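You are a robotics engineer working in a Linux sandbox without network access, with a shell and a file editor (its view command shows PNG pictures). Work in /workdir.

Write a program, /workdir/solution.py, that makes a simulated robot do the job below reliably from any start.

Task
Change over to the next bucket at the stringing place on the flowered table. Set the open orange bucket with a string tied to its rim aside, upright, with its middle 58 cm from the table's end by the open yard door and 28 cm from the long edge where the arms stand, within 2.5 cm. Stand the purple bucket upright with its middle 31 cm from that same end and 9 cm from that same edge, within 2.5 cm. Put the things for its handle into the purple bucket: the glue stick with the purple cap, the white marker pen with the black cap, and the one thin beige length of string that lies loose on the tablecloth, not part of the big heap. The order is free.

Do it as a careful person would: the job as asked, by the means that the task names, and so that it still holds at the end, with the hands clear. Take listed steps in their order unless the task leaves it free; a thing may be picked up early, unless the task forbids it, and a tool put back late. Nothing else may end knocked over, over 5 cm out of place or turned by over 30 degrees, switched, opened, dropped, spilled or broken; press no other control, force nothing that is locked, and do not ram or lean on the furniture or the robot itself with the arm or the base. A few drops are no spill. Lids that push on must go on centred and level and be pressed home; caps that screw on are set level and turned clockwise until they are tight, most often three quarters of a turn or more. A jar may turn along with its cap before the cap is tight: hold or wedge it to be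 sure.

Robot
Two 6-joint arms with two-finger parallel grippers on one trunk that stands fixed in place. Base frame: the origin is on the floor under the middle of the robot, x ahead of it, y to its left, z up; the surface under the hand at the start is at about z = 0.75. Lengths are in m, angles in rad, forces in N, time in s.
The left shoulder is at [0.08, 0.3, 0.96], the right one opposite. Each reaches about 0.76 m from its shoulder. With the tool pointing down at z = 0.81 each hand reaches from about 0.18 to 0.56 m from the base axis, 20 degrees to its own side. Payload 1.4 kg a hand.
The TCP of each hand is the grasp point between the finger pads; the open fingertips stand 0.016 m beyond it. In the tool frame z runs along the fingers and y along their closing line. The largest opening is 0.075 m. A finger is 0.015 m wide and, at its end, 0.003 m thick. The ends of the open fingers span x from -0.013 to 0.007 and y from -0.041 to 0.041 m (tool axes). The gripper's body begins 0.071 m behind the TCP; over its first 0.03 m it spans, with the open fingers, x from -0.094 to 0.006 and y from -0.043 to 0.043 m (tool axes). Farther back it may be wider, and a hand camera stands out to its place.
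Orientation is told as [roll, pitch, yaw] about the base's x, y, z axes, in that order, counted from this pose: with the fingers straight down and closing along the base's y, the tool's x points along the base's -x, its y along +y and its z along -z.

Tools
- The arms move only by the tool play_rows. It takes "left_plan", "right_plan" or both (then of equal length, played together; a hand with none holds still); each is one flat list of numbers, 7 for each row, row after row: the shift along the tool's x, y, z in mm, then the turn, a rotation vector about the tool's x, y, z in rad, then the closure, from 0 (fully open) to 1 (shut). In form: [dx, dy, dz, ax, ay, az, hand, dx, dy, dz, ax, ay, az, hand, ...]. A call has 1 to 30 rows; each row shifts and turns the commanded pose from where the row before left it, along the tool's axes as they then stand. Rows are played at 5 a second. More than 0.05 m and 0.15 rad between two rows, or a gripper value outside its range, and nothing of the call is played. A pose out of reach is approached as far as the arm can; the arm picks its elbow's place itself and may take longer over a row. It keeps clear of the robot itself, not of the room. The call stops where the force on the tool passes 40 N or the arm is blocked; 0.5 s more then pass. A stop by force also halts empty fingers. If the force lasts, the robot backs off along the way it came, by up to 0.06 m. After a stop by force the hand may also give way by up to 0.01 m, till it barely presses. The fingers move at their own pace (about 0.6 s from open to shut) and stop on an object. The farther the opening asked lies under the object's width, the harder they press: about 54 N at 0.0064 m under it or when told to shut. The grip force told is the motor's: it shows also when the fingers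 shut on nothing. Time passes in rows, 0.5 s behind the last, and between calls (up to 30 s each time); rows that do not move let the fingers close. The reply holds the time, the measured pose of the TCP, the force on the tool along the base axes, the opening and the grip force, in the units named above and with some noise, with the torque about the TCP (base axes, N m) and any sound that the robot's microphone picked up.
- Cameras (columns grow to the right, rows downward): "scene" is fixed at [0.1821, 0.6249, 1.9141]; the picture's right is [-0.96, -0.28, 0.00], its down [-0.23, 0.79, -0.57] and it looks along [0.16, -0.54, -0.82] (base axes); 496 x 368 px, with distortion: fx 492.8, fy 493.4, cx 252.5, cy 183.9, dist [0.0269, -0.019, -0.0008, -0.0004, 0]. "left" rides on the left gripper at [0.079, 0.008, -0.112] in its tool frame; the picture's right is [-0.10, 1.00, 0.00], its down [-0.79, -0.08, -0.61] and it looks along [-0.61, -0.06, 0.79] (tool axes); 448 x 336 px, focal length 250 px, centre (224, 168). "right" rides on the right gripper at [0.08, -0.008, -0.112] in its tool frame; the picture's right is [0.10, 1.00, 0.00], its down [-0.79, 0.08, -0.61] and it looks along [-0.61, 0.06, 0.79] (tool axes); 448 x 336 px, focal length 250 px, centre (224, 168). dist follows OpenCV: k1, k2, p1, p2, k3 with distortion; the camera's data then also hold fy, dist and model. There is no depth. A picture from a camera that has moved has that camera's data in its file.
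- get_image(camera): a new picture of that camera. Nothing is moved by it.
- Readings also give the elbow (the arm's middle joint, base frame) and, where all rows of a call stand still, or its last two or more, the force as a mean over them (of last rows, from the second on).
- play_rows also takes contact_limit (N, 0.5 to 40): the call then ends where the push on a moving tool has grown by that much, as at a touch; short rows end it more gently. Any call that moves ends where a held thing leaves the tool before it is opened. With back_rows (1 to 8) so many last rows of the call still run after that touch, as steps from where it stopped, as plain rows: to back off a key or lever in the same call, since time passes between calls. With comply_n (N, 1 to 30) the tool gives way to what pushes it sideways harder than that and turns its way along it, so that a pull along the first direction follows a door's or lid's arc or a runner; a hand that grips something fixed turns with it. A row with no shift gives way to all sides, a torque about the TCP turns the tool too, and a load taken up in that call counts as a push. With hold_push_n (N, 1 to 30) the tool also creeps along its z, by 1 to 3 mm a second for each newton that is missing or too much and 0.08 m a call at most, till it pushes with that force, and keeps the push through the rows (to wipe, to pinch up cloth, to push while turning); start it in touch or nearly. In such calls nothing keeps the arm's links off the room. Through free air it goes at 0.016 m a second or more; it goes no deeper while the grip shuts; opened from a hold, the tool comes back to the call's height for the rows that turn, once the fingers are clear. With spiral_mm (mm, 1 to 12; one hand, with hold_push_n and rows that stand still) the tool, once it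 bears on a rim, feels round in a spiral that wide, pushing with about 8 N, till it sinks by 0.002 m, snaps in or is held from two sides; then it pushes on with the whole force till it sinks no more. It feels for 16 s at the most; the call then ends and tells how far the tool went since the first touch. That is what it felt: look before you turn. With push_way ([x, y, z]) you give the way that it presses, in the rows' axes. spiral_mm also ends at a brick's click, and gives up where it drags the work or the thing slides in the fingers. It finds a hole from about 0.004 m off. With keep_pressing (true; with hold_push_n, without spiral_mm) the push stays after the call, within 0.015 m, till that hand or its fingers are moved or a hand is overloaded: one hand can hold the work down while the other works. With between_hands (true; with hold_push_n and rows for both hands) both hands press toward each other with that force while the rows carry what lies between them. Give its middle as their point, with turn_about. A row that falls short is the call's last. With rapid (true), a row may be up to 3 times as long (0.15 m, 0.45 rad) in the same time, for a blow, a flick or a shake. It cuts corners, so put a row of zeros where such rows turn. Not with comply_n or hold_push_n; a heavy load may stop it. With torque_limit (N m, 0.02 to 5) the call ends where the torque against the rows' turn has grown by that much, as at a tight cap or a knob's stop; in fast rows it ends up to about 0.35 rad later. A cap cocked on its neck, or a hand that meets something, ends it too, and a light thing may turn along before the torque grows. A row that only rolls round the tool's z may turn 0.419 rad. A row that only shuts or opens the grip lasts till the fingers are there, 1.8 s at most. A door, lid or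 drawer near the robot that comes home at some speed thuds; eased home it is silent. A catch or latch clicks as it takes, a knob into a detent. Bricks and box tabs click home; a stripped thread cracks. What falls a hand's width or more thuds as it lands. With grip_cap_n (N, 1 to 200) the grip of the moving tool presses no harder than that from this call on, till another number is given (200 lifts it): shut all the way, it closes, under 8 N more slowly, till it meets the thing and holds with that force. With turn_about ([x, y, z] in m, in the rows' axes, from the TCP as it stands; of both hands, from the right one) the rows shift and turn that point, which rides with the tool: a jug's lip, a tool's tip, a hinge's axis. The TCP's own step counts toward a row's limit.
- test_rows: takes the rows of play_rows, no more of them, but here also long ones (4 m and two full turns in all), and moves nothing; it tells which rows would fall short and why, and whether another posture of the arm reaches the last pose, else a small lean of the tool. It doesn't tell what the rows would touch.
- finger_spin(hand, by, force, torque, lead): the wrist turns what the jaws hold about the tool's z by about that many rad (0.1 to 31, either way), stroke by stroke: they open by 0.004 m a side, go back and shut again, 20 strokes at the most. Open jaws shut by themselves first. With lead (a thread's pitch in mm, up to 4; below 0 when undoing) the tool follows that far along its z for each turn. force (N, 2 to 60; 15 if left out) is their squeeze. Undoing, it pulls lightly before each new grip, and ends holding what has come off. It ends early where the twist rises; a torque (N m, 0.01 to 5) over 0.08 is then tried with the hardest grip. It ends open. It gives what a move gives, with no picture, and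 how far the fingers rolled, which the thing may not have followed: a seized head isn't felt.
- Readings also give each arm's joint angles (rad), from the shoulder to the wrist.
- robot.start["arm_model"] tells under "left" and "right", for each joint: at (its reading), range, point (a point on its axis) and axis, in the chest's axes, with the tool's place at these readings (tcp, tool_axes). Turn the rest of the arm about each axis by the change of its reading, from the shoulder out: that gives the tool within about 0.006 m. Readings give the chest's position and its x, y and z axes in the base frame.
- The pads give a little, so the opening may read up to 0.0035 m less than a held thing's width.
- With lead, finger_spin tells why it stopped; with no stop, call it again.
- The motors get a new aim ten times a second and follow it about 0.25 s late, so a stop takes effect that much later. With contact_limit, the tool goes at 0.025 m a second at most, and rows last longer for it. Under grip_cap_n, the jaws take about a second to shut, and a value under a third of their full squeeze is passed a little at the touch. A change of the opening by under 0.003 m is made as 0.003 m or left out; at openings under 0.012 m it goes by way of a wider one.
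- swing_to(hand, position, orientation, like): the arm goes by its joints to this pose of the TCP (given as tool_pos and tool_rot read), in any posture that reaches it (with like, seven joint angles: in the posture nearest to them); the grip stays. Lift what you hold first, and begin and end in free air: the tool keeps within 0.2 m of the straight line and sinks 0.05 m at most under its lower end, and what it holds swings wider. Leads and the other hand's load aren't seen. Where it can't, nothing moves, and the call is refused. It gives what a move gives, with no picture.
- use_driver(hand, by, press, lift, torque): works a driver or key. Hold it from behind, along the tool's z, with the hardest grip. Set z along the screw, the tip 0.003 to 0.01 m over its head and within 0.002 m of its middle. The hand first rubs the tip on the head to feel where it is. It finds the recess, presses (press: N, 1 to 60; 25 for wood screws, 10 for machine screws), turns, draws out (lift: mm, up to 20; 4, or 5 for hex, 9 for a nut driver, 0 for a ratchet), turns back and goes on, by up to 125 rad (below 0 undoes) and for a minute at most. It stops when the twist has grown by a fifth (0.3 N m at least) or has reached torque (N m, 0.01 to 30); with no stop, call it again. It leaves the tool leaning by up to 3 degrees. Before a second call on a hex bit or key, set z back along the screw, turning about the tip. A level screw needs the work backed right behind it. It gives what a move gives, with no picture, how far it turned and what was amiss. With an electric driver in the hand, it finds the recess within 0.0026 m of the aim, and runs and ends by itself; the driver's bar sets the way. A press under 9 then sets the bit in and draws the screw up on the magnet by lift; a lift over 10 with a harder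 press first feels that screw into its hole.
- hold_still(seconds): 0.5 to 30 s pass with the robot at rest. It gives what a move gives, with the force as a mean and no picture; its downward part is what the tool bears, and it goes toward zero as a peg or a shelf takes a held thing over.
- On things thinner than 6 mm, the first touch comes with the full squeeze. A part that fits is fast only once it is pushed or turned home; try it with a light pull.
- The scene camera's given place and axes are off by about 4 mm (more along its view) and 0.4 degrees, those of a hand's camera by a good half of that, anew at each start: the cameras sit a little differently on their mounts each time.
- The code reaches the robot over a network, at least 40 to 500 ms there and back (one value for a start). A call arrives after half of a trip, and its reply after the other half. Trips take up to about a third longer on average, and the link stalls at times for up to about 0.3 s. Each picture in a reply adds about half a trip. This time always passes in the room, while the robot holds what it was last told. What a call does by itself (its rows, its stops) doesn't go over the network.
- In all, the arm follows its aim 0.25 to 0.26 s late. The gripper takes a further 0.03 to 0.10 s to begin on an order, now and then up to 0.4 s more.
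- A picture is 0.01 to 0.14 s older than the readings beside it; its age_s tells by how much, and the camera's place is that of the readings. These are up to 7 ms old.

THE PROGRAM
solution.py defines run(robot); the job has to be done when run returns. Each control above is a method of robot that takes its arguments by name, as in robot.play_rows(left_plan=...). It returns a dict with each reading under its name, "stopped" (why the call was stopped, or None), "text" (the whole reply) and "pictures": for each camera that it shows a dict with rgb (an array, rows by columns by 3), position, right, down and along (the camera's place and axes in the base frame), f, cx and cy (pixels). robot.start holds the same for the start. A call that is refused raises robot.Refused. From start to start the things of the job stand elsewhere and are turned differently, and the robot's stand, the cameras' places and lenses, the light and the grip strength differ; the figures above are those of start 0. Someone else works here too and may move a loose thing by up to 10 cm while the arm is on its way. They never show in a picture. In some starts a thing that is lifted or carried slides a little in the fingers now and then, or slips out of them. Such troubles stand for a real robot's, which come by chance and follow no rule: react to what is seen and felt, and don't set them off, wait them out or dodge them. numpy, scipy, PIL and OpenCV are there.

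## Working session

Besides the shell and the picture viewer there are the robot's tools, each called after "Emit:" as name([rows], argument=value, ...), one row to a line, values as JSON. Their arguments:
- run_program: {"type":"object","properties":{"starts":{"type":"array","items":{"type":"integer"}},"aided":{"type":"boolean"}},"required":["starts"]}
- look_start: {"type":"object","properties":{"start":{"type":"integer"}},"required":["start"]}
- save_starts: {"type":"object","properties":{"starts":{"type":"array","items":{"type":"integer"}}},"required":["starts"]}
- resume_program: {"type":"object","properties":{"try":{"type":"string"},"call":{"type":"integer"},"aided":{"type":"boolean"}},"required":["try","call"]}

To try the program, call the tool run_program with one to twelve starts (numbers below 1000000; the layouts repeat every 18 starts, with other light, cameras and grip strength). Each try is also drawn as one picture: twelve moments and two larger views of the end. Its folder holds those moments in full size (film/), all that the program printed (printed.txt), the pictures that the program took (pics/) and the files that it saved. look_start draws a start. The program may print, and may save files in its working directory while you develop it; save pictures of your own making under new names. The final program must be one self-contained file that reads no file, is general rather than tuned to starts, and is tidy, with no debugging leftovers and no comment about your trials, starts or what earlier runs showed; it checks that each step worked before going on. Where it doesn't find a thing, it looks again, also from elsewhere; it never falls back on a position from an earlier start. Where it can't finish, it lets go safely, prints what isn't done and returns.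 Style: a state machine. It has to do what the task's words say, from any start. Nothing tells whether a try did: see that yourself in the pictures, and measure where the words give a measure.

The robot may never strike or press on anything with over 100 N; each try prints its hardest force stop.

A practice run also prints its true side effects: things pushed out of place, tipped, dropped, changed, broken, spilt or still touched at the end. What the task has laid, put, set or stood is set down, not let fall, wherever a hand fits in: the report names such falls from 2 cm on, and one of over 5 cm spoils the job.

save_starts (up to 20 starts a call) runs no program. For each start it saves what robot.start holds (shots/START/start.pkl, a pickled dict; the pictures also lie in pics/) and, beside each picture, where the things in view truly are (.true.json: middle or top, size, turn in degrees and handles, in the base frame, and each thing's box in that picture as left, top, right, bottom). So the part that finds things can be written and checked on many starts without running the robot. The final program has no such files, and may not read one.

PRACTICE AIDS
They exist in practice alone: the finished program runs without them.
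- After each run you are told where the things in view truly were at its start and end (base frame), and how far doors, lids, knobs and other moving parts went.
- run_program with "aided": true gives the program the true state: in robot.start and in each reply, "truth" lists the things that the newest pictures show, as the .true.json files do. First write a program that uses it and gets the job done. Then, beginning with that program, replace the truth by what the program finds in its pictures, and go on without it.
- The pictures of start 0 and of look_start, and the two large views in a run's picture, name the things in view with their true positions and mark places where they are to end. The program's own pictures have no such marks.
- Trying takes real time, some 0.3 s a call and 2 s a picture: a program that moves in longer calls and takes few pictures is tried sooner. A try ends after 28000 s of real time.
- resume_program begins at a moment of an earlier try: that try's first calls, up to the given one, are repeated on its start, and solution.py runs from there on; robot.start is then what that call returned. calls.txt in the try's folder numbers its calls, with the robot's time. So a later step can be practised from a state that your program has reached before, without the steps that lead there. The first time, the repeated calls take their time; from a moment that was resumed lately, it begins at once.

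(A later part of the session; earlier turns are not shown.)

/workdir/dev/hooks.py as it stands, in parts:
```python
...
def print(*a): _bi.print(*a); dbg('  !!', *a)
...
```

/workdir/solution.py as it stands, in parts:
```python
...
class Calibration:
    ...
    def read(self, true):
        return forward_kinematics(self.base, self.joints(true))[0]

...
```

Emit:
run_program(starts=[700,701,702,703,704,705,706,707,708,709,710,711])

```text
start 700: the program ran to its end; ended at 504 s after 274 calls; force stops 0; side effects: none; picture: runs/035_start700/film.png
truly, at the start (base frame, m): paper bucket with a string middle [0.415, -0.09, 0.826], turned -66.0 degrees; work table top [0.6, -0.29, 0.75], turned -90.0 degrees; paper bucket middle [0.59, -0.05, 0.825], turned -90.0 degrees; glue stick middle [0.359, -0.276, 0.798], turned -110.0 degrees; marker pen middle [0.37, -0.23, 0.759], turned 0.0 degrees; stray string middle [0.387, 0.221, 0.751]; bundle string middle [0.443, -0.377, 0.779]; bundle string middle [0.451, -0.373, 0.78]; bundle string middle [0.448, -0.376, 0.78]; string offcut middle [0.443, -0.326, 0.755]; bundle string middle [0.459, -0.366, 0.779]; bundle string middle [0.454, -0.372, 0.779]; bundle string middle [0.455, -0.374, 0.781]; bundle string middle [0.461, -0.368, 0.779]; bundle string middle [0.451, -0.377, 0.779]; bundle string middle [0.455, -0.371, 0.777]
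truly, at the end (base frame, m): paper bucket with a string middle [0.579, -0.244, 0.826], turned -91.0 degrees; paper bucket middle [0.391, 0.025, 0.825], turned -70.0 degrees; glue stick middle [0.361, 0.025, 0.807], turned -21.0 degrees; marker pen middle [0.393, 0.025, 0.78], turned 89.0 degrees; stray string middle [0.421, 0.029, 0.76]; string offcut middle [0.362, -0.503, 0.782]; string offcut middle [0.376, -0.413, 0.766]; long loose string middle [0.452, -0.514, 0.803]; string heap middle [0.454, -0.512, 0.773]; bundle string middle [0.445, -0.385, 0.78]; bundle string middle [0.441, -0.382, 0.778]; bundle string middle [0.447, -0.383, 0.78]; bundle string middle [0.447, -0.385, 0.779]; bundle string middle [0.443, -0.377, 0.779]; bundle string middle [0.448, -0.376, 0.78]; bundle string middle [0.451, -0.377, 0.779]
The job is done.

start 701: the program ran to its end; ended at 403 s after 225 calls; force stops 0; side effects: none; picture: runs/035_start701/film.png
truly, at the start (base frame, m): paper bucket with a string middle [0.415, -0.04, 0.826], turned -66.0 degrees; work table top [0.6, -0.24, 0.75], turned -90.0 degrees; paper bucket middle [0.59, 0.0, 0.825], turned -90.0 degrees; glue stick middle [0.368, -0.291, 0.798], turned 14.0 degrees; marker pen middle [0.37, -0.18, 0.759], turned 0.0 degrees; stray string middle [0.387, 0.271, 0.751]; bundle string middle [0.443, -0.327, 0.779]; bundle string middle [0.448, -0.326, 0.78]; bundle string middle [0.441, -0.332, 0.778]; bundle string middle [0.445, -0.335, 0.78]; bundle string middle [0.451, -0.323, 0.78]; bundle string middle [0.447, -0.333, 0.78]; bundle string middle [0.451, -0.327, 0.779]; bundle string middle [0.455, -0.324, 0.781]; bundle string middle [0.447, -0.335, 0.779];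 bundle string middle [0.449, -0.326, 0.777]
truly, at the end (base frame, m): paper bucket with a string middle [0.577, -0.189, 0.826], turned -91.0 degrees; work table top [0.6, -0.24, 0.75], turned -90.0 degrees; paper bucket middle [0.386, 0.085, 0.825], turned -95.0 degrees; glue stick middle [0.344, 0.09, 0.807], turned 94.0 degrees; marker pen middle [0.391, 0.082, 0.78], turned 71.0 degrees; stray string middle [0.351, 0.091, 0.759]; string offcut middle [0.362, -0.453, 0.782]; long loose string middle [0.452, -0.464, 0.803]; string offcut middle [0.376, -0.363, 0.766]; string heap middle [0.454, -0.462, 0.773]; bundle string middle [0.445, -0.335, 0.78]; bundle string middle [0.441, -0.332, 0.778]; bundle string middle [0.447, -0.335, 0.779]; bundle string middle [0.447, -0.333, 0.78]; bundle string middle [0.443, -0.327, 0.779]; bundle string middle [0.448, -0.326, 0.78]
GRIP_ITEM: the loose string still lies on the table
The job is done.

start 702: the program ran to its end; ended at 519 s after 227 calls; force stops 0; side effects: none; picture: runs/035_start702/film.png
truly, at the start (base frame, m): paper bucket with a string middle [0.4, -0.092, 0.826], turned -94.0 degrees; work table top [0.6, -0.29, 0.75], turned -90.0 degrees; paper bucket middle [0.59, -0.05, 0.825], turned -90.0 degrees; glue stick middle [0.374, -0.281, 0.798], turned 112.0 degrees; marker pen middle [0.37, -0.23, 0.759], turned 0.0 degrees; stray string middle [0.387, 0.221, 0.751]; bundle string middle [0.451, -0.373, 0.78]; bundle string middle [0.443, -0.377, 0.779]; bundle string middle [0.448, -0.376, 0.78]; bundle string middle [0.459, -0.366, 0.779]; bundle string middle [0.455, -0.374, 0.781]; bundle string middle [0.454, -0.372, 0.779]; string offcut middle [0.443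, -0.326, 0.755]; bundle string middle [0.461, -0.368, 0.779]; bundle string middle [0.451, -0.377, 0.779]; bundle string middle [0.455, -0.371, 0.777]
truly, at the end (base frame, m): paper bucket with a string middle [0.58, -0.237, 0.826], turned -137.0 degrees; paper bucket middle [0.391, 0.04, 0.825], turned -71.0 degrees; glue stick middle [0.364, 0.025, 0.807], turned 37.0 degrees; marker pen middle [0.391, 0.04, 0.78], turned -13.0 degrees; stray string middle [0.362, 0.045, 0.759]; string offcut middle [0.362, -0.503, 0.782]; string offcut middle [0.376, -0.413, 0.766]; long loose string middle [0.452, -0.514, 0.803]; string heap middle [0.454, -0.512, 0.773]; bundle string middle [0.445, -0.385, 0.78]; bundle string middle [0.441, -0.382, 0.778]; bundle string middle [0.447, -0.383, 0.78]; bundle string middle [0.447, -0.385, 0.779]; bundle string middle [0.443, -0.377, 0.779]; bundle string middle [0.448, -0.376, 0.78]; bundle string middle [0.451, -0.377, 0.779]
The job is done.

start 703: the program ran to its end; ended at 469 s after 245 calls; force stops 0; side effects: none; picture: runs/035_start703/film.png
truly, at the start (base frame, m): paper bucket with a string middle [0.295, 0.01, 0.826], turned 177.0 degrees; work table top [0.5, -0.19, 0.75], turned -90.0 degrees; paper bucket middle [0.49, 0.05, 0.825], turned -90.0 degrees; glue stick middle [0.263, -0.231, 0.798], turned 174.0 degrees; marker pen middle [0.27, -0.13, 0.759], turned 0.0 degrees; stray string middle [0.287, 0.321, 0.751]; string offcut middle [0.401, -0.31, 0.791]; bundle string middle [0.355, -0.274, 0.781]; bundle string middle [0.359, -0.271, 0.779]; bundle string middle [0.361, -0.268, 0.779]; bundle string middle [0.351, -0.277, 0.779]; bundle string middle [0.351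, -0.273, 0.78]; bundle string middle [0.347, -0.283, 0.78]; bundle string middle [0.359, -0.266, 0.779]; bundle string middle [0.364, -0.266, 0.777]; bundle string middle [0.353, -0.277, 0.778]
truly, at the end (base frame, m): paper bucket with a string middle [0.476, -0.145, 0.826], turned 145.0 degrees; paper bucket middle [0.287, 0.132, 0.825], turned -69.0 degrees; glue stick middle [0.26, 0.1, 0.807], turned -62.0 degrees; marker pen middle [0.288, 0.129, 0.78], turned 0.0 degrees; stray string middle [0.296, 0.168, 0.759]; long loose string middle [0.352, -0.414, 0.803]; string offcut middle [0.262, -0.403, 0.782]; string heap middle [0.354, -0.412, 0.773]; string offcut middle [0.276, -0.313, 0.766]; tumbler middle [0.29, -0.73, 0.796], turned -90.0 degrees; string offcut middle [0.401, -0.31, 0.791]; bundle string middle [0.345, -0.285, 0.78]; bundle string middle [0.347, -0.285, 0.779]; bundle string middle [0.347, -0.283, 0.78]; bundle string middle [0.341, -0.282, 0.778]; bundle string middle [0.343, -0.277, 0.779]
GRIP_ITEM: the loose string still lies on the table
The job is done.

start 704: the program ran to its end; ended at 397 s after 195 calls; force stops 0; side effects: none; picture: runs/035_start704/film.png
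truly, at the start (base frame, m): paper bucket with a string middle [0.415, -0.04, 0.826], turned -66.0 degrees; work table top [0.6, -0.24, 0.75], turned -90.0 degrees; paper bucket middle [0.59, 0.0, 0.825], turned -90.0 degrees; glue stick middle [0.355, -0.25, 0.798], turned -126.0 degrees; marker pen middle [0.37, -0.18, 0.759], turned 0.0 degrees; stray string middle [0.387, 0.271, 0.751]; bundle string middle [0.443, -0.327, 0.779]; bundle string middle [0.448, -0.326, 0.78]; bundle string middle [0.451, -0.323, 0.78]; bundle string middle [0.441, -0.332, 0.778]; bundle string middle [0.445, -0.335, 0.78]; bundle string middle [0.447, -0.333, 0.78]; bundle string middle [0.451, -0.327, 0.779]; bundle string middle [0.455, -0.324, 0.781]; bundle string middle [0.449, -0.326, 0.777]; bundle string middle [0.447, -0.335, 0.779]
truly, at the end (base frame, m): paper bucket with a string middle [0.578, -0.186, 0.826], turned -91.0 degrees; paper bucket middle [0.384, 0.073, 0.825], turned -69.0 degrees; glue stick middle [0.35, 0.092, 0.807], turned -77.0 degrees; marker pen middle [0.388, 0.071, 0.78], turned 66.0 degrees; stray string middle [0.374, 0.059, 0.759]; string offcut middle [0.362, -0.453, 0.782]; long loose string middle [0.452, -0.464, 0.803]; string offcut middle [0.376, -0.363, 0.766]; string heap middle [0.454, -0.462, 0.773]; bundle string middle [0.445, -0.335, 0.78]; bundle string middle [0.441, -0.332, 0.778]; bundle string middle [0.447, -0.335, 0.779]; bundle string middle [0.447, -0.333, 0.78]; bundle string middle [0.443, -0.327, 0.779]; bundle string middle [0.448, -0.326, 0.78]; bundle string middle [0.451, -0.327, 0.779]
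The job is done.

start 705: the program ran to its end; ended at 579 s after 301 calls; force stops 1, the hardest at 40 N; side effects: none; picture: runs/035_start705/film.png
truly, at the start (base frame, m): paper bucket with a string middle [0.315, 0.01, 0.826], turned -66.0 degrees; work table top [0.5, -0.19, 0.75], turned -90.0 degrees; paper bucket middle [0.49, 0.05, 0.825], turned -90.0 degrees; glue stick middle [0.282, -0.235, 0.798], turned 49.0 degrees; marker pen middle [0.27, -0.13, 0.759], turned 0.0 degrees; stray string middle [0.287, 0.321, 0.751]; string offcut middle [0.401, -0.31, 0.791]; bundle string middle [0.355, -0.274, 0.781]; bundle string middle [0.359, -0.271, 0.779]; bundle string middle [0.361, -0.268, 0.779]; bundle string middle [0.351, -0.277, 0.779]; bundle string middle [0.359, -0.266, 0.779]; bundle string middle [0.364, -0.266, 0.777]; bundle string middle [0.351, -0.273, 0.78]; bundle string middle [0.347, -0.283, 0.78]; bundle string middle [0.353, -0.277, 0.778]
truly, at the end (base frame, m): paper bucket with a string middle [0.475, -0.14, 0.826], turned -109.0 degrees; paper bucket middle [0.29, 0.131, 0.825], turned -67.0 degrees; glue stick middle [0.283, 0.101, 0.807], turned 171.0 degrees; marker pen middle [0.291, 0.131, 0.78], turned 16.0 degrees; stray string middle [0.306, 0.15, 0.759]; string offcut middle [0.262, -0.403, 0.782]; long loose string middle [0.352, -0.414, 0.803]; string heap middle [0.354, -0.412, 0.773]; tumbler middle [0.29, -0.73, 0.796], turned -90.0 degrees; bundle string middle [0.345, -0.285, 0.78]; bundle string middle [0.347, -0.285, 0.779]; bundle string middle [0.341, -0.282, 0.778]; bundle string middle [0.347, -0.283, 0.78]; bundle string middle [0.343, -0.277, 0.779]; bundle string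 middle [0.348, -0.276, 0.78]; bundle string middle [0.351, -0.273, 0.78]
GRIP_ITEM: the loose string still lies on the table
The job is done.

start 706: the program ran to its end; ended at 432 s after 196 calls; force stops 0; side effects: none; picture: runs/035_start706/film.png
truly, at the start (base frame, m): paper bucket with a string middle [0.415, 0.01, 0.826], turned -66.0 degrees; work table top [0.6, -0.19, 0.75], turned -90.0 degrees; paper bucket middle [0.59, 0.05, 0.825], turned -90.0 degrees; glue stick middle [0.379, -0.171, 0.798], turned -123.0 degrees; marker pen middle [0.37, -0.13, 0.759], turned 0.0 degrees; stray string middle [0.387, 0.321, 0.751]; bundle string middle [0.445, -0.285, 0.78]; bundle string middle [0.441, -0.282, 0.778]; bundle string middle [0.447, -0.283, 0.78]; bundle string middle [0.443, -0.277, 0.779]; bundle string middle [0.447, -0.285, 0.779]; bundle string middle [0.448, -0.276, 0.78]; bundle string middle [0.451, -0.277, 0.779]; bundle string middle [0.451, -0.273, 0.78]; bundle string middle [0.449, -0.276, 0.777]; string offcut middle [0.376, -0.313, 0.766]
truly, at the end (base frame, m): paper bucket with a string middle [0.577, -0.141, 0.826], turned -91.0 degrees; work table top [0.6, -0.19, 0.75], turned -90.0 degrees; paper bucket middle [0.394, 0.128, 0.825], turned -92.0 degrees; glue stick middle [0.38, 0.111, 0.807], turned -10.0 degrees; marker pen middle [0.393, 0.128, 0.779], turned -54.0 degrees; stray string middle [0.403, 0.146, 0.759]; string offcut middle [0.362, -0.403, 0.782]; long loose string middle [0.452, -0.414, 0.803]; string heap middle [0.454, -0.412, 0.773]; string offcut middle [0.376, -0.313, 0.766]; tumbler middle [0.39, -0.73, 0.796], turned -90.0 degrees; bundle string middle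 [0.445, -0.285, 0.78]; bundle string middle [0.441, -0.282, 0.778]; bundle string middle [0.447, -0.285, 0.779]; bundle string middle [0.447, -0.283, 0.78]; bundle string middle [0.443, -0.277, 0.779]
The job is done.

start 707: the program ran to its end; ended at 409 s after 221 calls; force stops 0; side effects: none; picture: runs/035_start707/film.png
truly, at the start (base frame, m): paper bucket with a string middle [0.365, -0.04, 0.826], turned -66.0 degrees; work table top [0.55, -0.24, 0.75], turned -90.0 degrees; paper bucket middle [0.54, 0.0, 0.825], turned -90.0 degrees; glue stick middle [0.33, -0.251, 0.798], turned -29.0 degrees; marker pen middle [0.32, -0.18, 0.759], turned 0.0 degrees; stray string middle [0.337, 0.271, 0.751]; bundle string middle [0.405, -0.324, 0.781]; bundle string middle [0.401, -0.323, 0.78]; bundle string middle [0.409, -0.316, 0.779]; bundle string middle [0.398, -0.326, 0.78]; bundle string middle [0.411, -0.318, 0.779]; bundle string middle [0.409, -0.321, 0.779]; bundle string middle [0.404, -0.322, 0.779]; bundle string middle [0.401, -0.327, 0.779]; bundle string middle [0.393, -0.327, 0.779]; bundle string middle [0.41, -0.317, 0.777]
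truly, at the end (base frame, m): paper bucket with a string middle [0.531, -0.199, 0.826], turned -95.0 degrees; paper bucket middle [0.342, 0.079, 0.825], turned -67.0 degrees; glue stick middle [0.344, 0.036, 0.807], turned 130.0 degrees; marker pen middle [0.343, 0.081, 0.781], turned 12.0 degrees; stray string middle [0.305, 0.078, 0.76]; string offcut middle [0.312, -0.453, 0.782]; long loose string middle [0.402, -0.464, 0.803]; string heap middle [0.404, -0.462, 0.773]; string offcut middle [0.326, -0.363, 0.766]; bundle string middle [0.395, -0.335, 0.78]; bundle string middle [0.391, -0.332, 0.778]; bundle string middle [0.397, -0.335, 0.779]; bundle string middle [0.397, -0.333, 0.78]; bundle string middle [0.393, -0.327, 0.779]; bundle string middle [0.398, -0.326, 0.78]; bundle string middle [0.401, -0.327, 0.779]
The job is done.

start 708: the program ran to its end; ended at 470 s after 236 calls; force stops 0; side effects: none; picture: runs/035_start708/film.png
truly, at the start (base frame, m): paper bucket with a string middle [0.387, -0.05, 0.826], turned 102.0 degrees; work table top [0.6, -0.24, 0.75], turned -90.0 degrees; paper bucket middle [0.59, 0.0, 0.825], turned -90.0 degrees; glue stick middle [0.362, -0.227, 0.798], turned 110.0 degrees; marker pen middle [0.37, -0.18, 0.759], turned 0.0 degrees; stray string middle [0.387, 0.271, 0.751]; bundle string middle [0.443, -0.327, 0.779]; bundle string middle [0.448, -0.326, 0.78]; bundle string middle [0.441, -0.332, 0.778]; bundle string middle [0.451, -0.323, 0.78]; bundle string middle [0.445, -0.335, 0.78]; bundle string middle [0.447, -0.333, 0.78]; bundle string middle [0.451, -0.327, 0.779]; bundle string middle [0.455, -0.324, 0.781]; bundle string middle [0.447, -0.335, 0.779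]; bundle string middle [0.449, -0.326, 0.777]
truly, at the end (base frame, m): paper bucket with a string middle [0.573, -0.192, 0.826], turned 87.0 degrees; paper bucket middle [0.39, 0.08, 0.825], turned -76.0 degrees; glue stick middle [0.35, 0.093, 0.808], turned 169.0 degrees; marker pen middle [0.386, 0.048, 0.817], turned 69.0 degrees; stray string middle [0.342, 0.066, 0.76]; string offcut middle [0.362, -0.453, 0.782]; long loose string middle [0.452, -0.464, 0.803]; string offcut middle [0.376, -0.363, 0.766]; string heap middle [0.454, -0.462, 0.773]; bundle string middle [0.445, -0.335, 0.78]; bundle string middle [0.441, -0.332, 0.778]; bundle string middle [0.447, -0.335, 0.779]; bundle string middle [0.447, -0.333, 0.78]; bundle string middle [0.443, -0.327, 0.779]; bundle string middle [0.448, -0.326, 0.78]; bundle string middle [0.451, -0.327, 0.779]
The job is done.

start 709: the program ran to its end; ended at 457 s after 214 calls; force stops 0; side effects: none; picture: runs/035_start709/film.png
truly, at the start (base frame, m): paper bucket with a string middle [0.365, -0.09, 0.826], turned -66.0 degrees; work table top [0.55, -0.29, 0.75], turned -90.0 degrees; paper bucket middle [0.54, -0.05, 0.825], turned -90.0 degrees; glue stick middle [0.307, -0.308, 0.798], turned -134.0 degrees; marker pen middle [0.32, -0.23, 0.759], turned 0.0 degrees; stray string middle [0.337, 0.221, 0.751]; bundle string middle [0.409, -0.366, 0.779]; bundle string middle [0.411, -0.368, 0.779]; bundle string middle [0.414, -0.366, 0.777]; bundle string middle [0.41, -0.367, 0.777]; bundle string middle [0.401, -0.373, 0.78]; bundle string middle [0.409, -0.371, 0.779]; bundle string middle [0.405, -0.374, 0.781]; bundle string middle [0.404, -0.372, 0.779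]; string offcut middle [0.411, -0.307, 0.757]; bundle string middle [0.405, -0.371, 0.777]
truly, at the end (base frame, m): paper bucket with a string middle [0.529, -0.24, 0.826], turned -93.0 degrees; paper bucket middle [0.34, 0.032, 0.825], turned -68.0 degrees; glue stick middle [0.314, 0.002, 0.808], turned -150.0 degrees; marker pen middle [0.341, 0.034, 0.78], turned 112.0 degrees; stray string middle [0.306, 0.026, 0.76]; string offcut middle [0.312, -0.503, 0.782]; long loose string middle [0.402, -0.514, 0.803]; string offcut middle [0.326, -0.413, 0.766]; string heap middle [0.404, -0.512, 0.773]; bundle string middle [0.395, -0.385, 0.78]; bundle string middle [0.391, -0.382, 0.778]; bundle string middle [0.397, -0.385, 0.779]; bundle string middle [0.397, -0.383, 0.78]; bundle string middle [0.393, -0.377, 0.779]; bundle string middle [0.398, -0.376, 0.78]; bundle string middle [0.401, -0.377, 0.779]
The job is done.

start 710: the program ran to its end; ended at 392 s after 216 calls; force stops 0; side effects: none; picture: runs/035_start710/film.png
truly, at the start (base frame, m): paper bucket with a string middle [0.346, -0.103, 0.826], turned 177.0 degrees; work table top [0.55, -0.29, 0.75], turned -90.0 degrees; paper bucket middle [0.54, -0.05, 0.825], turned -90.0 degrees; glue stick middle [0.273, -0.318, 0.798], turned 103.0 degrees; marker pen middle [0.32, -0.23, 0.759], turned 0.0 degrees; stray string middle [0.337, 0.221, 0.751]; bundle string middle [0.409, -0.366, 0.779]; bundle string middle [0.411, -0.368, 0.779]; bundle string middle [0.414, -0.366, 0.777]; bundle string middle [0.401, -0.373, 0.78]; bundle string middle [0.41, -0.367, 0.777]; bundle string middle [0.409, -0.371, 0.779]; bundle string middle [0.405, -0.374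, 0.781]; string offcut middle [0.411, -0.307, 0.757]; bundle string middle [0.404, -0.372, 0.779]; bundle string middle [0.398, -0.376, 0.78]
truly, at the end (base frame, m): paper bucket with a string middle [0.526, -0.242, 0.826], turned 150.0 degrees; work table top [0.55, -0.29, 0.75], turned -90.0 degrees; paper bucket middle [0.34, 0.027, 0.825], turned -67.0 degrees; glue stick middle [0.331, -0.013, 0.807], turned 93.0 degrees; marker pen middle [0.341, 0.026, 0.78], turned 19.0 degrees; stray string middle [0.322, 0.018, 0.759]; string offcut middle [0.312, -0.503, 0.782]; long loose string middle [0.402, -0.514, 0.803]; string offcut middle [0.326, -0.413, 0.766]; string heap middle [0.404, -0.512, 0.773]; bundle string middle [0.395, -0.385, 0.78]; bundle string middle [0.391, -0.382, 0.778]; bundle string middle [0.397, -0.385, 0.779]; bundle string middle [0.397, -0.383, 0.78]; bundle string middle [0.393, -0.377, 0.779]; bundle string middle [0.398, -0.376, 0.78]
The job is done.

start 711: the program ran to its end; ended at 428 s after 229 calls; force stops 0; side effects: none; picture: runs/035_start711/film.png
truly, at the start (base frame, m): paper bucket with a string middle [0.365, -0.04, 0.826], turned -66.0 degrees; work table top [0.55, -0.24, 0.75], turned -90.0 degrees; paper bucket middle [0.54, 0.0, 0.825], turned -90.0 degrees; glue stick middle [0.271, -0.281, 0.798], turned 48.0 degrees; marker pen middle [0.32, -0.18, 0.759], turned 0.0 degrees; stray string middle [0.337, 0.271, 0.751]; bundle string middle [0.405, -0.324, 0.781]; bundle string middle [0.401, -0.323, 0.78]; bundle string middle [0.398, -0.326, 0.78]; bundle string middle [0.409, -0.316, 0.779]; bundle string middle [0.411, -0.318, 0.779]; bundle string middle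 [0.409, -0.321, 0.779]; bundle string middle [0.404, -0.322, 0.779]; bundle string middle [0.401, -0.327, 0.779]; bundle string middle [0.393, -0.327, 0.779]; bundle string middle [0.397, -0.333, 0.78]
truly, at the end (base frame, m): paper bucket with a string middle [0.531, -0.184, 0.826], turned -96.0 degrees; paper bucket middle [0.34, 0.092, 0.825], turned -70.0 degrees; glue stick middle [0.308, 0.075, 0.807], turned 151.0 degrees; marker pen middle [0.338, 0.091, 0.78], turned -49.0 degrees; stray string middle [0.307, 0.081, 0.76]; string offcut middle [0.312, -0.453, 0.782]; long loose string middle [0.402, -0.464, 0.803]; string heap middle [0.404, -0.462, 0.773]; string offcut middle [0.326, -0.363, 0.766]; bundle string middle [0.395, -0.335, 0.78]; bundle string middle [0.391, -0.332, 0.778]; bundle string middle [0.397, -0.335, 0.779]; bundle string middle [0.397, -0.333, 0.78]; bundle string middle [0.393, -0.327, 0.779]; bundle string middle [0.398, -0.326, 0.78]; bundle string middle [0.401, -0.327, 0.779]
CARRY_ITEM: the right arm was stopped: stopped in row 6 (right hand): the held thing left the tool; the commanded pose is now the measured one
The job is done.
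```

```bash
cd /workdir && md5sum solution.py tmp/final_v2.py && wc -l solution.py && python -c "import ast;ast.parse(open('solution.py').read());print('parses')" && grep -nE "open\(|pickle|truth|np\.load|imread|imwrite|\.save\(" solution.py; grep -niE "trial|start [0-9]|earlier run|debug|TODO" solution.py; ls
```

```text
ae95c05cde81cafaa96d50f56470b86b  solution.py
ae95c05cde81cafaa96d50f56470b86b  tmp/final_v2.py
2081 solution.py
parses
610:        self.trials = np.column_stack(combinations(across, across, np.linspace(-0.016, 0.016, 27)))
611:        self.scores = -norm(self.trials / (0.006, 0.006, 0.012))**2
615:        return shifted(self.given, axes_of(self.given) @ self.trials[self.scores.argmax()])
624:        shifts = (self.trials @ axes_of(self.given).T)[:, None]
854:                trials = [(centre + step * way, axis) for way in heading(degrees(0, 300, 60))]
856:                    trials += [(centre, turn(way * step * 12 * UP) @ axis) for way in (-1, 1)]
857:                scores = [score(*trial) for trial in trials]
860:                best, (centre, axis) = max(scores), trials[np.argmax(scores)]
dev
dev_v1
pics
runs
shots
solution.py
start0
tmp
```

```bash
cd /workdir && cat dev/p4_arm.py
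```

```text
# ------------------------------------------------------------------------------------- robot

class Link:
    """The calls to the robot, and its newest readings."""

    def __init__(self, robot):
        self.robot = robot
        self.readings = robot.start
        pictures = robot.start['pictures']
        self.warmths = {camera: warmth_of(data['rgb']) for camera, data in pictures.items()}
        self.casts = dict.fromkeys(pictures, (0.0, 0.0, 4.9))

    def play(self, **arguments):
        """Plays rows; tells why they were stopped, or None."""
        try:
            self.readings = self.robot.play_rows(**arguments)
        except self.robot.Refused as refusal:
            raise Setback(f'a move was refused: {refusal}') from refusal
        return self.readings['stopped']

    def picture(self, camera, reply=None):
        reply = reply or self.robot.get_image(camera=camera)
        picture = Picture(reply['pictures'][camera], self.warmths[camera], self.casts[camera],
                          camera == 'scene')
        self.casts[camera] = picture.cast
        return picture


class Calibration:
    """How an arm's true pose differs from the read one: six joint offsets and a shift."""

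    FIRST_DOUBT = np.array([0.007, 0.012, 0.025, 0.045, 0.045, 0.045, 0.02, 0.02, 0.02])
    DRIFT = np.repeat((0.002, 0.0007), (6, 3))
    UNEXPLAINED = np.repeat((0.001, 0.004), 3)

    def __init__(self, base):
        self.base = base
        self.offsets = np.zeros(9)
        self.doubt = np.diag(self.FIRST_DOUBT**2)
        self.done = False

    def true(self, read, change=0.0):
        offsets = self.offsets + change
        joints = inverse_kinematics(self.base, read) + offsets[:6]
        return forward_kinematics(self.base + offsets[6:], joints)[0]

    def joints(self, true):
        return inverse_kinematics(self.base + self.offsets[6:], true) - self.offsets[:6]

    def read(self, true):
        return forward_kinematics(self.base, self.joints(true))[0]

    def update(self, read, locate):
        """The true pose; a Kalman step learns from it if locate(guess, doubt) finds it."""
        guess = self.true(read)
        slopes = np.column_stack([difference(guess, self.true(read, change)) / 1e-4
                                  for change in 1e-4 * np.eye(9)])
        self.doubt += np.diag(self.DRIFT**2)
        before = slopes @ self.doubt @ slopes.T + np.diag(self.UNEXPLAINED**2)
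        found = locate(guess, before)
        if found is None:
            return guess
        nudge, after = found
        gain = self.doubt @ slopes.T @ np.linalg.inv(before)
        self.offsets += gain @ nudge
        self.doubt -= gain @ (before - after) @ gain.T
        self.done = True
        return nudged(guess, nudge)


class Arm:
    """One arm. Its methods take and give true poses; aim is the commanded pose, as it is read."""

    def __init__(self, link, side):
        self.link, self.side = link, side
        start = link.robot.start
        column, shoulder = start['arm_model'][side]['point'][:2]
        self.base = np.add(start['chest position'], (column[0], column[1], shoulder[2]))
        self.aim = self.read_pose
        self.closure = self.friction = 0.0
        self.load = NO_SPHERES
        self.calibration = Calibration(self.base)
        picture = link.picture(side, start)
        self.mount = Mount(np.linalg.inv(self.aim) @ picture.camera)
        self.mount.learn(picture, self.gap)
        course = np.sign(column[1]) * np.radians(50)
        self.rest = make_pose(at_height(self.base + 0.27 * heading(course), TABLE_Z + 0.25),
                              attitude(course, 0.25))

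    @property
    def read_pose(self):
        readings = self.link.readings
        axes = Rotation.from_euler('xyz', readings[f'{self.side}_tool_rot']).as_matrix()
        return make_pose(readings[f'{self.side}_tool_pos'], axes @ FINGERS_DOWN)

    @property
    def pose(self):
        return self.calibration.true(self.read_pose)

    @property
    def gap(self):
        return self.link.readings[f'{self.side}_finger_gap']

    @property
    def push(self):
        return self.link.readings[f'{self.side}_force'][2]

    def look(self, cloth):
        """A picture of the hand's camera, with the pose that the cloth's pattern tells."""
        picture = self.link.picture(self.side)
        read = picture.camera @ np.linalg.inv(self.mount.given)
        if self.gap > 0.95 * FULL_GAP:
            self.mount.learn(picture, self.gap)
        self.mount.mask_hand(picture, self.gap)
        mount = self.mount.pose
        picture.camera = self.calibration.update(
            read, lambda guess, doubt: cloth.locate(picture, guess, doubt, mount)) @ mount
        return picture

    def slack(self, poses):
        """For each pose, how far the tightest joint is from its limit; negative if out of reach."""
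        joints = self.calibration.joints(poses)
        return np.minimum(joints - JOINT_LOW, JOINT_HIGH - joints).min(-1)

    def spheres(self, poses, gap, load=NO_SPHERES):
        """The space that the forearm, the hand and its load take at each pose."""
        links = forward_kinematics(self.base, inverse_kinematics(self.base, poses))[1]
        return np.concatenate([carried(poses, np.r_[hand_spheres(gap), load]), links], -2)

    def effort(self, poses, gap, obstacles, load=NO_SPHERES, ample=0.03):
        """What each pose costs for want of clearance or reach; infinite where it can't be taken."""
        slack = self.slack(poses)
        reached = slack > 0.0
        room = clearance(self.spheres(poses[reached], gap, load), obstacles)
        costs = np.where(reached, ramp(slack, 0.25, 0.0)**2, np.inf)
        costs[reached] += np.where(room > 0.1 * ample, 4 * ramp(room, ample, 0.0)**2, np.inf)
        return costs

    def detour(self, poses):
        """A small cost for how far the poses are from the present one."""
        here = self.pose
        return norm(place_of(poses) - place_of(here)) + 0.1 * norm(
            axes_of(poses)[..., 0] - axes_of(here)[:, 0])

    def raised(self, pose, z):
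        """The pose at least this high, with the fingers tipped outward as far as that needs."""
        position = at_height(place_of(pose), max(z, place_of(pose)[2]))
        across = heading(bearing(position - self.base) + np.pi / 2)
        poses = make_pose(position, turn(-np.outer(degrees(0, 60, 4), across)) @ axes_of(pose))
        return poses[(self.slack(poses) > 0.0).argmax()]

    def play(self, aims):
        """Commands these poses in turn; tells why the arm stopped early, or None."""
        aims = steps_along([self.aim, *aims], 0.045, 0.14)
        for first in range(0, len(aims), 30):
            poses = np.array([self.aim, *aims[first:first + 30]])
            steps = np.linalg.inv(poses[:-1]) @ poses[1:]
            rows = np.column_stack([1000 * place_of(steps), turn_vector(axes_of(steps)),
                                    np.full(len(steps), self.closure)])
            stopped = self.link.play(**{f'{self.side}_plan': rows.ravel().tolist()})
            self.aim = poses[-1]
            if stopped:
                self.aim = self.read_pose
                return stopped
        return None

    def follow(self, poses, pace=0.02):
        """Goes through these poses in straight lines."""
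        stopped = self.play(steps_along([self.aim, *self.calibration.read(np.array(poses))], pace))
        if stopped:
            raise Setback(f'the {self.side} arm was stopped: {stopped}')

    def shift(self, by, pace=0.015):
        """Shifts the commanded pose; tells why the arm stopped early, or None."""
        return self.play(steps_along([self.aim, shifted(self.aim, by)], pace))

    def settle(self, pose, tolerance=0.002):
        """Makes up for what the soft joints fall short of the pose."""
        for _ in range(3):
            miss = difference(self.pose, pose)
            if norm(miss[:3]) < tolerance and norm(miss[3:]) < 0.02:
                return
            if norm(miss[:3]) > 0.035 or self.play([nudged(self.aim, miss)]):
                raise Setback(f'the {self.side} arm does not get to its pose')

    def feel_down(self, z, beyond):
        """Lowers the tool till it bears on something, at about this height; tells how far above.

        Friction blurs the force readings, so a touch is also told by the tool not following.
        """
        height, stalls, pushes = place_of(self.pose)[2] - z, 0, []
        while height > -beyond and stalls < (1 if height < 0.005 else 2):
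            step = np.clip(height - 0.008, 0.004, 0.012)
            stopped = self.shift(-step * UP, 0.007)
            before, height = height, place_of(self.pose)[2] - z
            stalls = stalls + 1 if before - height < 0.35 * step else 0
            pushes.append(self.push)
            self.friction = np.median(pushes[:3])
            if stopped or self.push > self.friction + 5.0:
                break
        return height

    def press(self, force):
        """After feel_down: presses on till the tool bears with about this force."""
        for _ in range(6):
            if self.push > self.friction + force or self.shift(-0.0015 * UP):
                return

    def set_gap(self, gap):
        closure = float(np.clip(1.0 - gap / FULL_GAP, 0.0, 1.0))
        if closure != self.closure:
            self.closure = closure
            self.play([self.aim] * 3)

    def joint_line(self, poses, pace):
        """Steps of a way on which the joints turn evenly, with a pause at each of the poses."""
        corners = inverse_kinematics(self.base, np.array(poses))
        steps = [corners[:1]]
        for start, end in zip(corners, corners[1:]):
            way = forward_kinematics(self.base, np.linspace(start, end, 11))[0]
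            length = max(norm(np.diff(place_of(way), axis=0)).max(),
                         0.02 * norm(np.diff(axes_of(way), axis=0)).max() / 0.075)
            if length > 1e-4:
                steps.append(np.linspace(start, end, int(10 * length / pace) + 2))
        return forward_kinematics(self.base, np.concatenate(steps))[0]

    def catch_up(self):
        """In free air: takes the aim anew from the readings if it is off them, and tells so."""
        miss = difference(self.aim, self.read_pose)
        astray = norm(miss[:3]) > 0.012 or norm(miss[3:]) > 0.1
        if astray:
            self.aim = self.read_pose
        return astray

    def travel(self, pose, obstacles, pace=0.035):
        """Goes to the pose by the lowest way that keeps clear of the obstacles."""
        def shortfall(corners):
            spheres = self.spheres(self.joint_line(corners, 0.012), self.gap, self.load)
            room = np.minimum(clearances(spheres, obstacles),
                              spheres[..., 2] - spheres[..., 3] - TABLE_Z)
            gain = 0.002 * np.arange(len(room))[:, None]
            needed = np.minimum(0.025, np.minimum(room[0] + gain, room[-1] + gain[::-1]))
            return (np.maximum(needed - room - 0.003, 0.0).max(-1)**2).sum() + 1e-7 * len(room)

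        self.catch_up()
        start = self.pose
        ways = [[start, pose]] + [[start, self.raised(start, z), self.raised(pose, z), pose]
                                  for z in TABLE_Z + np.arange(0.12, 0.38, 0.035)]
        way = min(ways, key=shortfall)
        self.follow(self.joint_line(way, pace)[1:], 0.045)
        if self.catch_up():
            self.follow([pose])


# ---------------------------------------------------------------------------------- planning

Plan = namedtuple('Plan', 'cost arm poses')
NO_PLAN = Plan(np.inf, None, None)


def cheapest(arms, poses, cost_for):
    """The arm and the entry of poses with the least cost."""
    best = NO_PLAN
    for arm in arms:
        costs = cost_for(arm)
        if costs.size and costs.min() < best.cost:
            best = Plan(costs.min(), arm, poses[costs.argmin()])
    return best


def column_above(poses, heights):
    """For each pose, itself raised by each of the heights."""
    return shifted(poses[..., None, :, :], np.outer(heights, UP))


def plan_view(arms, room, target, earlier, height):
    """A pose at least this high that shows the target ahead of the fingertips, from a new side."""
    yaw, pitch, distance = combinations(degrees(0, 345, 15), degrees(-15, 45, 10),
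                                        (0.27, 0.3, 0.33, 0.36, 0.39, 0.45))
    axes = attitude(yaw, pitch)
    sight = axes @ (-np.sin(0.33), 0.0, np.cos(0.33))
    eyes = target - distance[:, None] * sight
    poses = make_pose(eyes - axes @ place_of(arms[0].mount.given), axes)
    beam = spheres_at(np.linspace(target + 0.1 * (eyes - target), eyes, 10, axis=1), 0.0)
    costs = (6 * ramp(clearance(beam, room.cones()), 0.05, 0.0)**2 + 4 * np.abs(distance - 0.29)
             + 3 * (1 + sight[:, 2]))
    costs[place_of(poses)[:, 2] < height] = np.inf
    for eye in earlier:
        costs += 3 * ramp(norm(eyes - eye), 0.15, 0.0)
    return cheapest(arms, poses, lambda arm: costs + arm.detour(poses) + arm.effort(
        poses, FULL_GAP, room.obstacles(), arm.load, ample=0.06))


def slimmed(load):
    """A held thing may come nearer to the bucket's wall than the hand."""
    return load - (0.0, 0.0, 0.0, 0.004)


def release_costs(arms, room, stick, grip):
    """How well each arm could put the stick, held so, into the purple bucket at its place."""
    bucket, load = room.purple.moved_to(np.array([1.0, 0.0, TABLE_Z])), stick.load(grip)
    poses, costs = stick.releases(load, bucket.centre, [0.0])
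    spare = clearance(carried(poses, np.r_[hand_spheres(0.03), slimmed(load)]), [bucket])
    inside = apart(carried(poses, load), bucket.centre).max(-1) < BUCKET_RIM
    costs += 4 * ramp(spare, 0.015, 0.0)**2 + 20 * ((spare < 0.002) | ~inside)
    order = costs.argsort()
    best_of_each_pitch = order[np.unique(poses[order, 0, 2].round(3), return_index=True)[1]]
    place = room.table.point(PURPLE_PLACE)
    obstacles = room.stacks + room.contents(place, room.glue, room.marker)
    places = make_pose(place, turn(np.outer(degrees(0, 345, 15), UP)))
    column = column_above(places[:, None] @ shifted(poses[best_of_each_pitch], -bucket.centre),
                          (0.0, 0.07))
    efforts = [arm.effort(column, 0.03, obstacles, slimmed(load), 0.015).max(-1) for arm in arms]
    return np.minimum((costs[best_of_each_pitch] + efforts).min((1, 2)), 30.0)


def plan_grip(arms, room, item, obstacles, inertia=0.5):
    """The best grip from above; for a lying stick, with an eye to how it can then be let go."""
    poses, costs = item.grips()
    for failed in item.failed_grips:
        costs = costs + 2 * (ramp(apart(place_of(poses), place_of(failed)), 0.03, 0.005)
                             * ramp(norm(axes_of(poses) - axes_of(failed)).max(-1), 0.6, 0.0))
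    costs = np.tile(costs, (len(arms), 1))
    if isinstance(item, Stick) and not item.upright:
        company = room.glue in room.stowed or room.marker in room.stowed
        if company not in item.release_costs:
            item.release_costs[company] = [release_costs(arms, room, item, pose) for pose in poses]
        costs += np.transpose(item.release_costs[company])
    column = column_above(poses, (0.0, 0.04, 0.08) if item.upright else (0.0, 0.04, 0.08, 0.12))
    return cheapest(arms, poses, lambda arm: costs[arms.index(arm)] + inertia * arm.detour(poses)
                    + arm.effort(column, item.gap, obstacles).max(-1))


def plan_release(arm, item, room):
    """The poses from above the purple bucket down to where the held item is let go."""
    bucket, solid = room.purple, isinstance(item, Stick)
    course = bearing(bucket.centre - arm.base)
    poses, costs = item.releases(arm.load, bucket.centre, course + degrees(-105, 105, 15))
    load, gap = (slimmed(arm.load), arm.gap + 0.014) if solid else (NO_SPHERES, 0.015)
    held = carried(poses, arm.load)
    feet = at_height(lower_end(held), FLOOR_Z)
    for snag in room.snags:
        costs += 3 * ramp(apart(feet, bucket.centre + snag), 0.04, 0.015)
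    if solid:
        costs[apart(held, bucket.centre).max(-1) > BUCKET_RIM] = np.inf
        for string in room.contents(bucket.centre, room.string):
            costs += ramp(string.distance(feet), 0.016, 0.006)
    obstacles = room.obstacles() + room.contents(bucket.centre, room.glue, room.marker)
    for height, weight in ((0.0, 1.0), (0.035, 0.3), (0.07, 0.3)):
        left = np.isfinite(costs)
        raised = shifted(poses[left], height * UP)
        costs[left] += weight * arm.effort(raised, gap, obstacles, load, ample=0.015)
    best = (costs + 2 * arm.detour(poses)).argmin()
    release, held = poses[best], held[best]
    middle = held[:, :3].mean(0) if solid else place_of(release)
    above = shifted(release, at_height(bucket.centre - middle, 0.0))
    above = arm.raised(above, place_of(release)[2] + RIM_Z + 0.03 - lowest(held))
    return Plan(costs[best], arm, np.array([above, shifted(release, 0.07 * UP), release]))


def plan_put_back(arm, room, item, pickup):
    """The pose at which the item was picked up, shifted as far as needed to a free spot."""
    shifts = np.column_stack(combinations(*[np.linspace(-0.2, 0.2, 21)] * 2, [0.0]))
    poses = shifted(pickup, shifts)
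    effort = arm.effort(column_above(poses, (0.0, 0.06)), item.gap, room.obstacles(item), arm.load)
    costs = (10 * norm(shifts) + np.minimum(effort.max(-1), 50.0)
             + 100 * ramp(room.table.inset(place_of(poses)), 0.05, 0.0))
    return poses[costs.argmin()]


def plan_way(room, bucket, keep_free):
    """Centres along a clear way for the bucket to its place, or to the free spot nearest to it."""
    grid = Grid(room.table.corner[:2] - (0.05, 0.95), room.table.corner[:2] + (0.55, 0.05), 0.01)
    points, goal = grid.all_points(), room.table.point(bucket.place)
    things = room.obstacles(bucket, *room.items) + room.loose_items()
    spheres = np.concatenate([thing.spheres() for thing in things])
    body = Cone(np.zeros(3), BUCKET_FOOT, BUCKET_RIM, BUCKET_HEIGHT)

    def room_from(spheres, centres, lift=0.0):
        offsets = spheres[:, :3] - at_height(centres, lift)[..., None, :]
        return (body.distance(offsets) - spheres[:, 3]).min(-1, initial=np.inf)

    lifted, standing = room_from(spheres, points, 0.03), room_from(spheres, points)
    inset, start = room.table.inset(points), grid.cell(bucket.centre)
    costs = 1 + 8 * ramp(lifted, 0.035, 0.0)**2 + 2 * ramp(standing, 0.005, -0.02)
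    costs += 8 * ramp(inset, 0.08, 0.05)
    costs[(lifted < min(0.002, lifted[start])) | (inset < min(0.05, inset[start]))] = np.inf
    graph, cells = grid_graph(costs)
    first = norm(cells - start).argmin()
    lengths, previous = dijkstra(graph, False, first, return_predecessors=True)
    spots = grid.points(cells)
    free = ((standing[tuple(cells.T)] > 0.018) & (room_from(keep_free, spots) > 0.022)
            & (room.table.inset(spots) > 0.08) & np.isfinite(lengths))
    last = apart(spots, goal).argmin()
    if not (apart(spots[last], goal) < 0.01 and np.isfinite(lengths[last])
            and room_from(spheres, goal) > 0.004 and room_from(keep_free, goal) > 0.022):
        if not free.any():
            return None
        last = np.where(free, apart(spots, goal) + 0.001 * lengths, np.inf).argmin()
        goal = spots[last]
    way = resampled(np.r_[[bucket.centre], spots[traced(previous, last)[1:-1]], [goal]], 0.015)
    way[1:-1] = (way[:-2] + way[1:-1] + way[2:]) / 3
    return way


def plan_carry(arms, room, bucket, way):
    """Poses that hold the standing bucket at each centre of the way, or as far as an arm gets."""
    offset, twist, side, pitch = combinations(degrees(-105, 105, 15), degrees(-40, 40, 40), (-1, 1),
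                                              degrees(-40, 40, 20))
    costs = 0.6 * np.abs(offset) + 0.6 * np.abs(twist) + 2 * np.abs(pitch)
    obstacles = room.obstacles(bucket) + [bucket.moved_to(bucket.centre)]
    for count in (len(way), (2 * len(way)) // 3, len(way) // 3):
        plans = [NO_PLAN]
        for arm in arms if count > 1 else ():
            inward = (bearing(way[:count] - arm.base) + offset[:, None]
                      + np.outer(twist, np.linspace(0.0, 1.0, count)))
            poses = np.stack([bucket.grips(centre, angles, side, pitch)
                              for centre, angles in zip(way, inward.T)], 1)
            ends = column_above(poses[:, (0, -1)], (0.0, 0.06))
            lifted = shifted(poses[:, ::3], bucket.LIFT * UP)
            effort = np.max([
                arm.effort(ends[:, 0], bucket.gap, obstacles, ample=0.02).max(-1),
                arm.effort(ends[:, 1], bucket.gap, obstacles[:-1], ample=0.02).max(-1),
                arm.effort(lifted, 0.0, obstacles[:-1]).max(-1)], 0)
            total = costs + effort + arm.detour(poses[:, 0])
            plans.append(Plan(total.min(), arm, poses[total.argmin()]))
        best = min(plans, key=lambda plan: plan.cost)
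        if best.arm:
            return best
    return NO_PLAN
```

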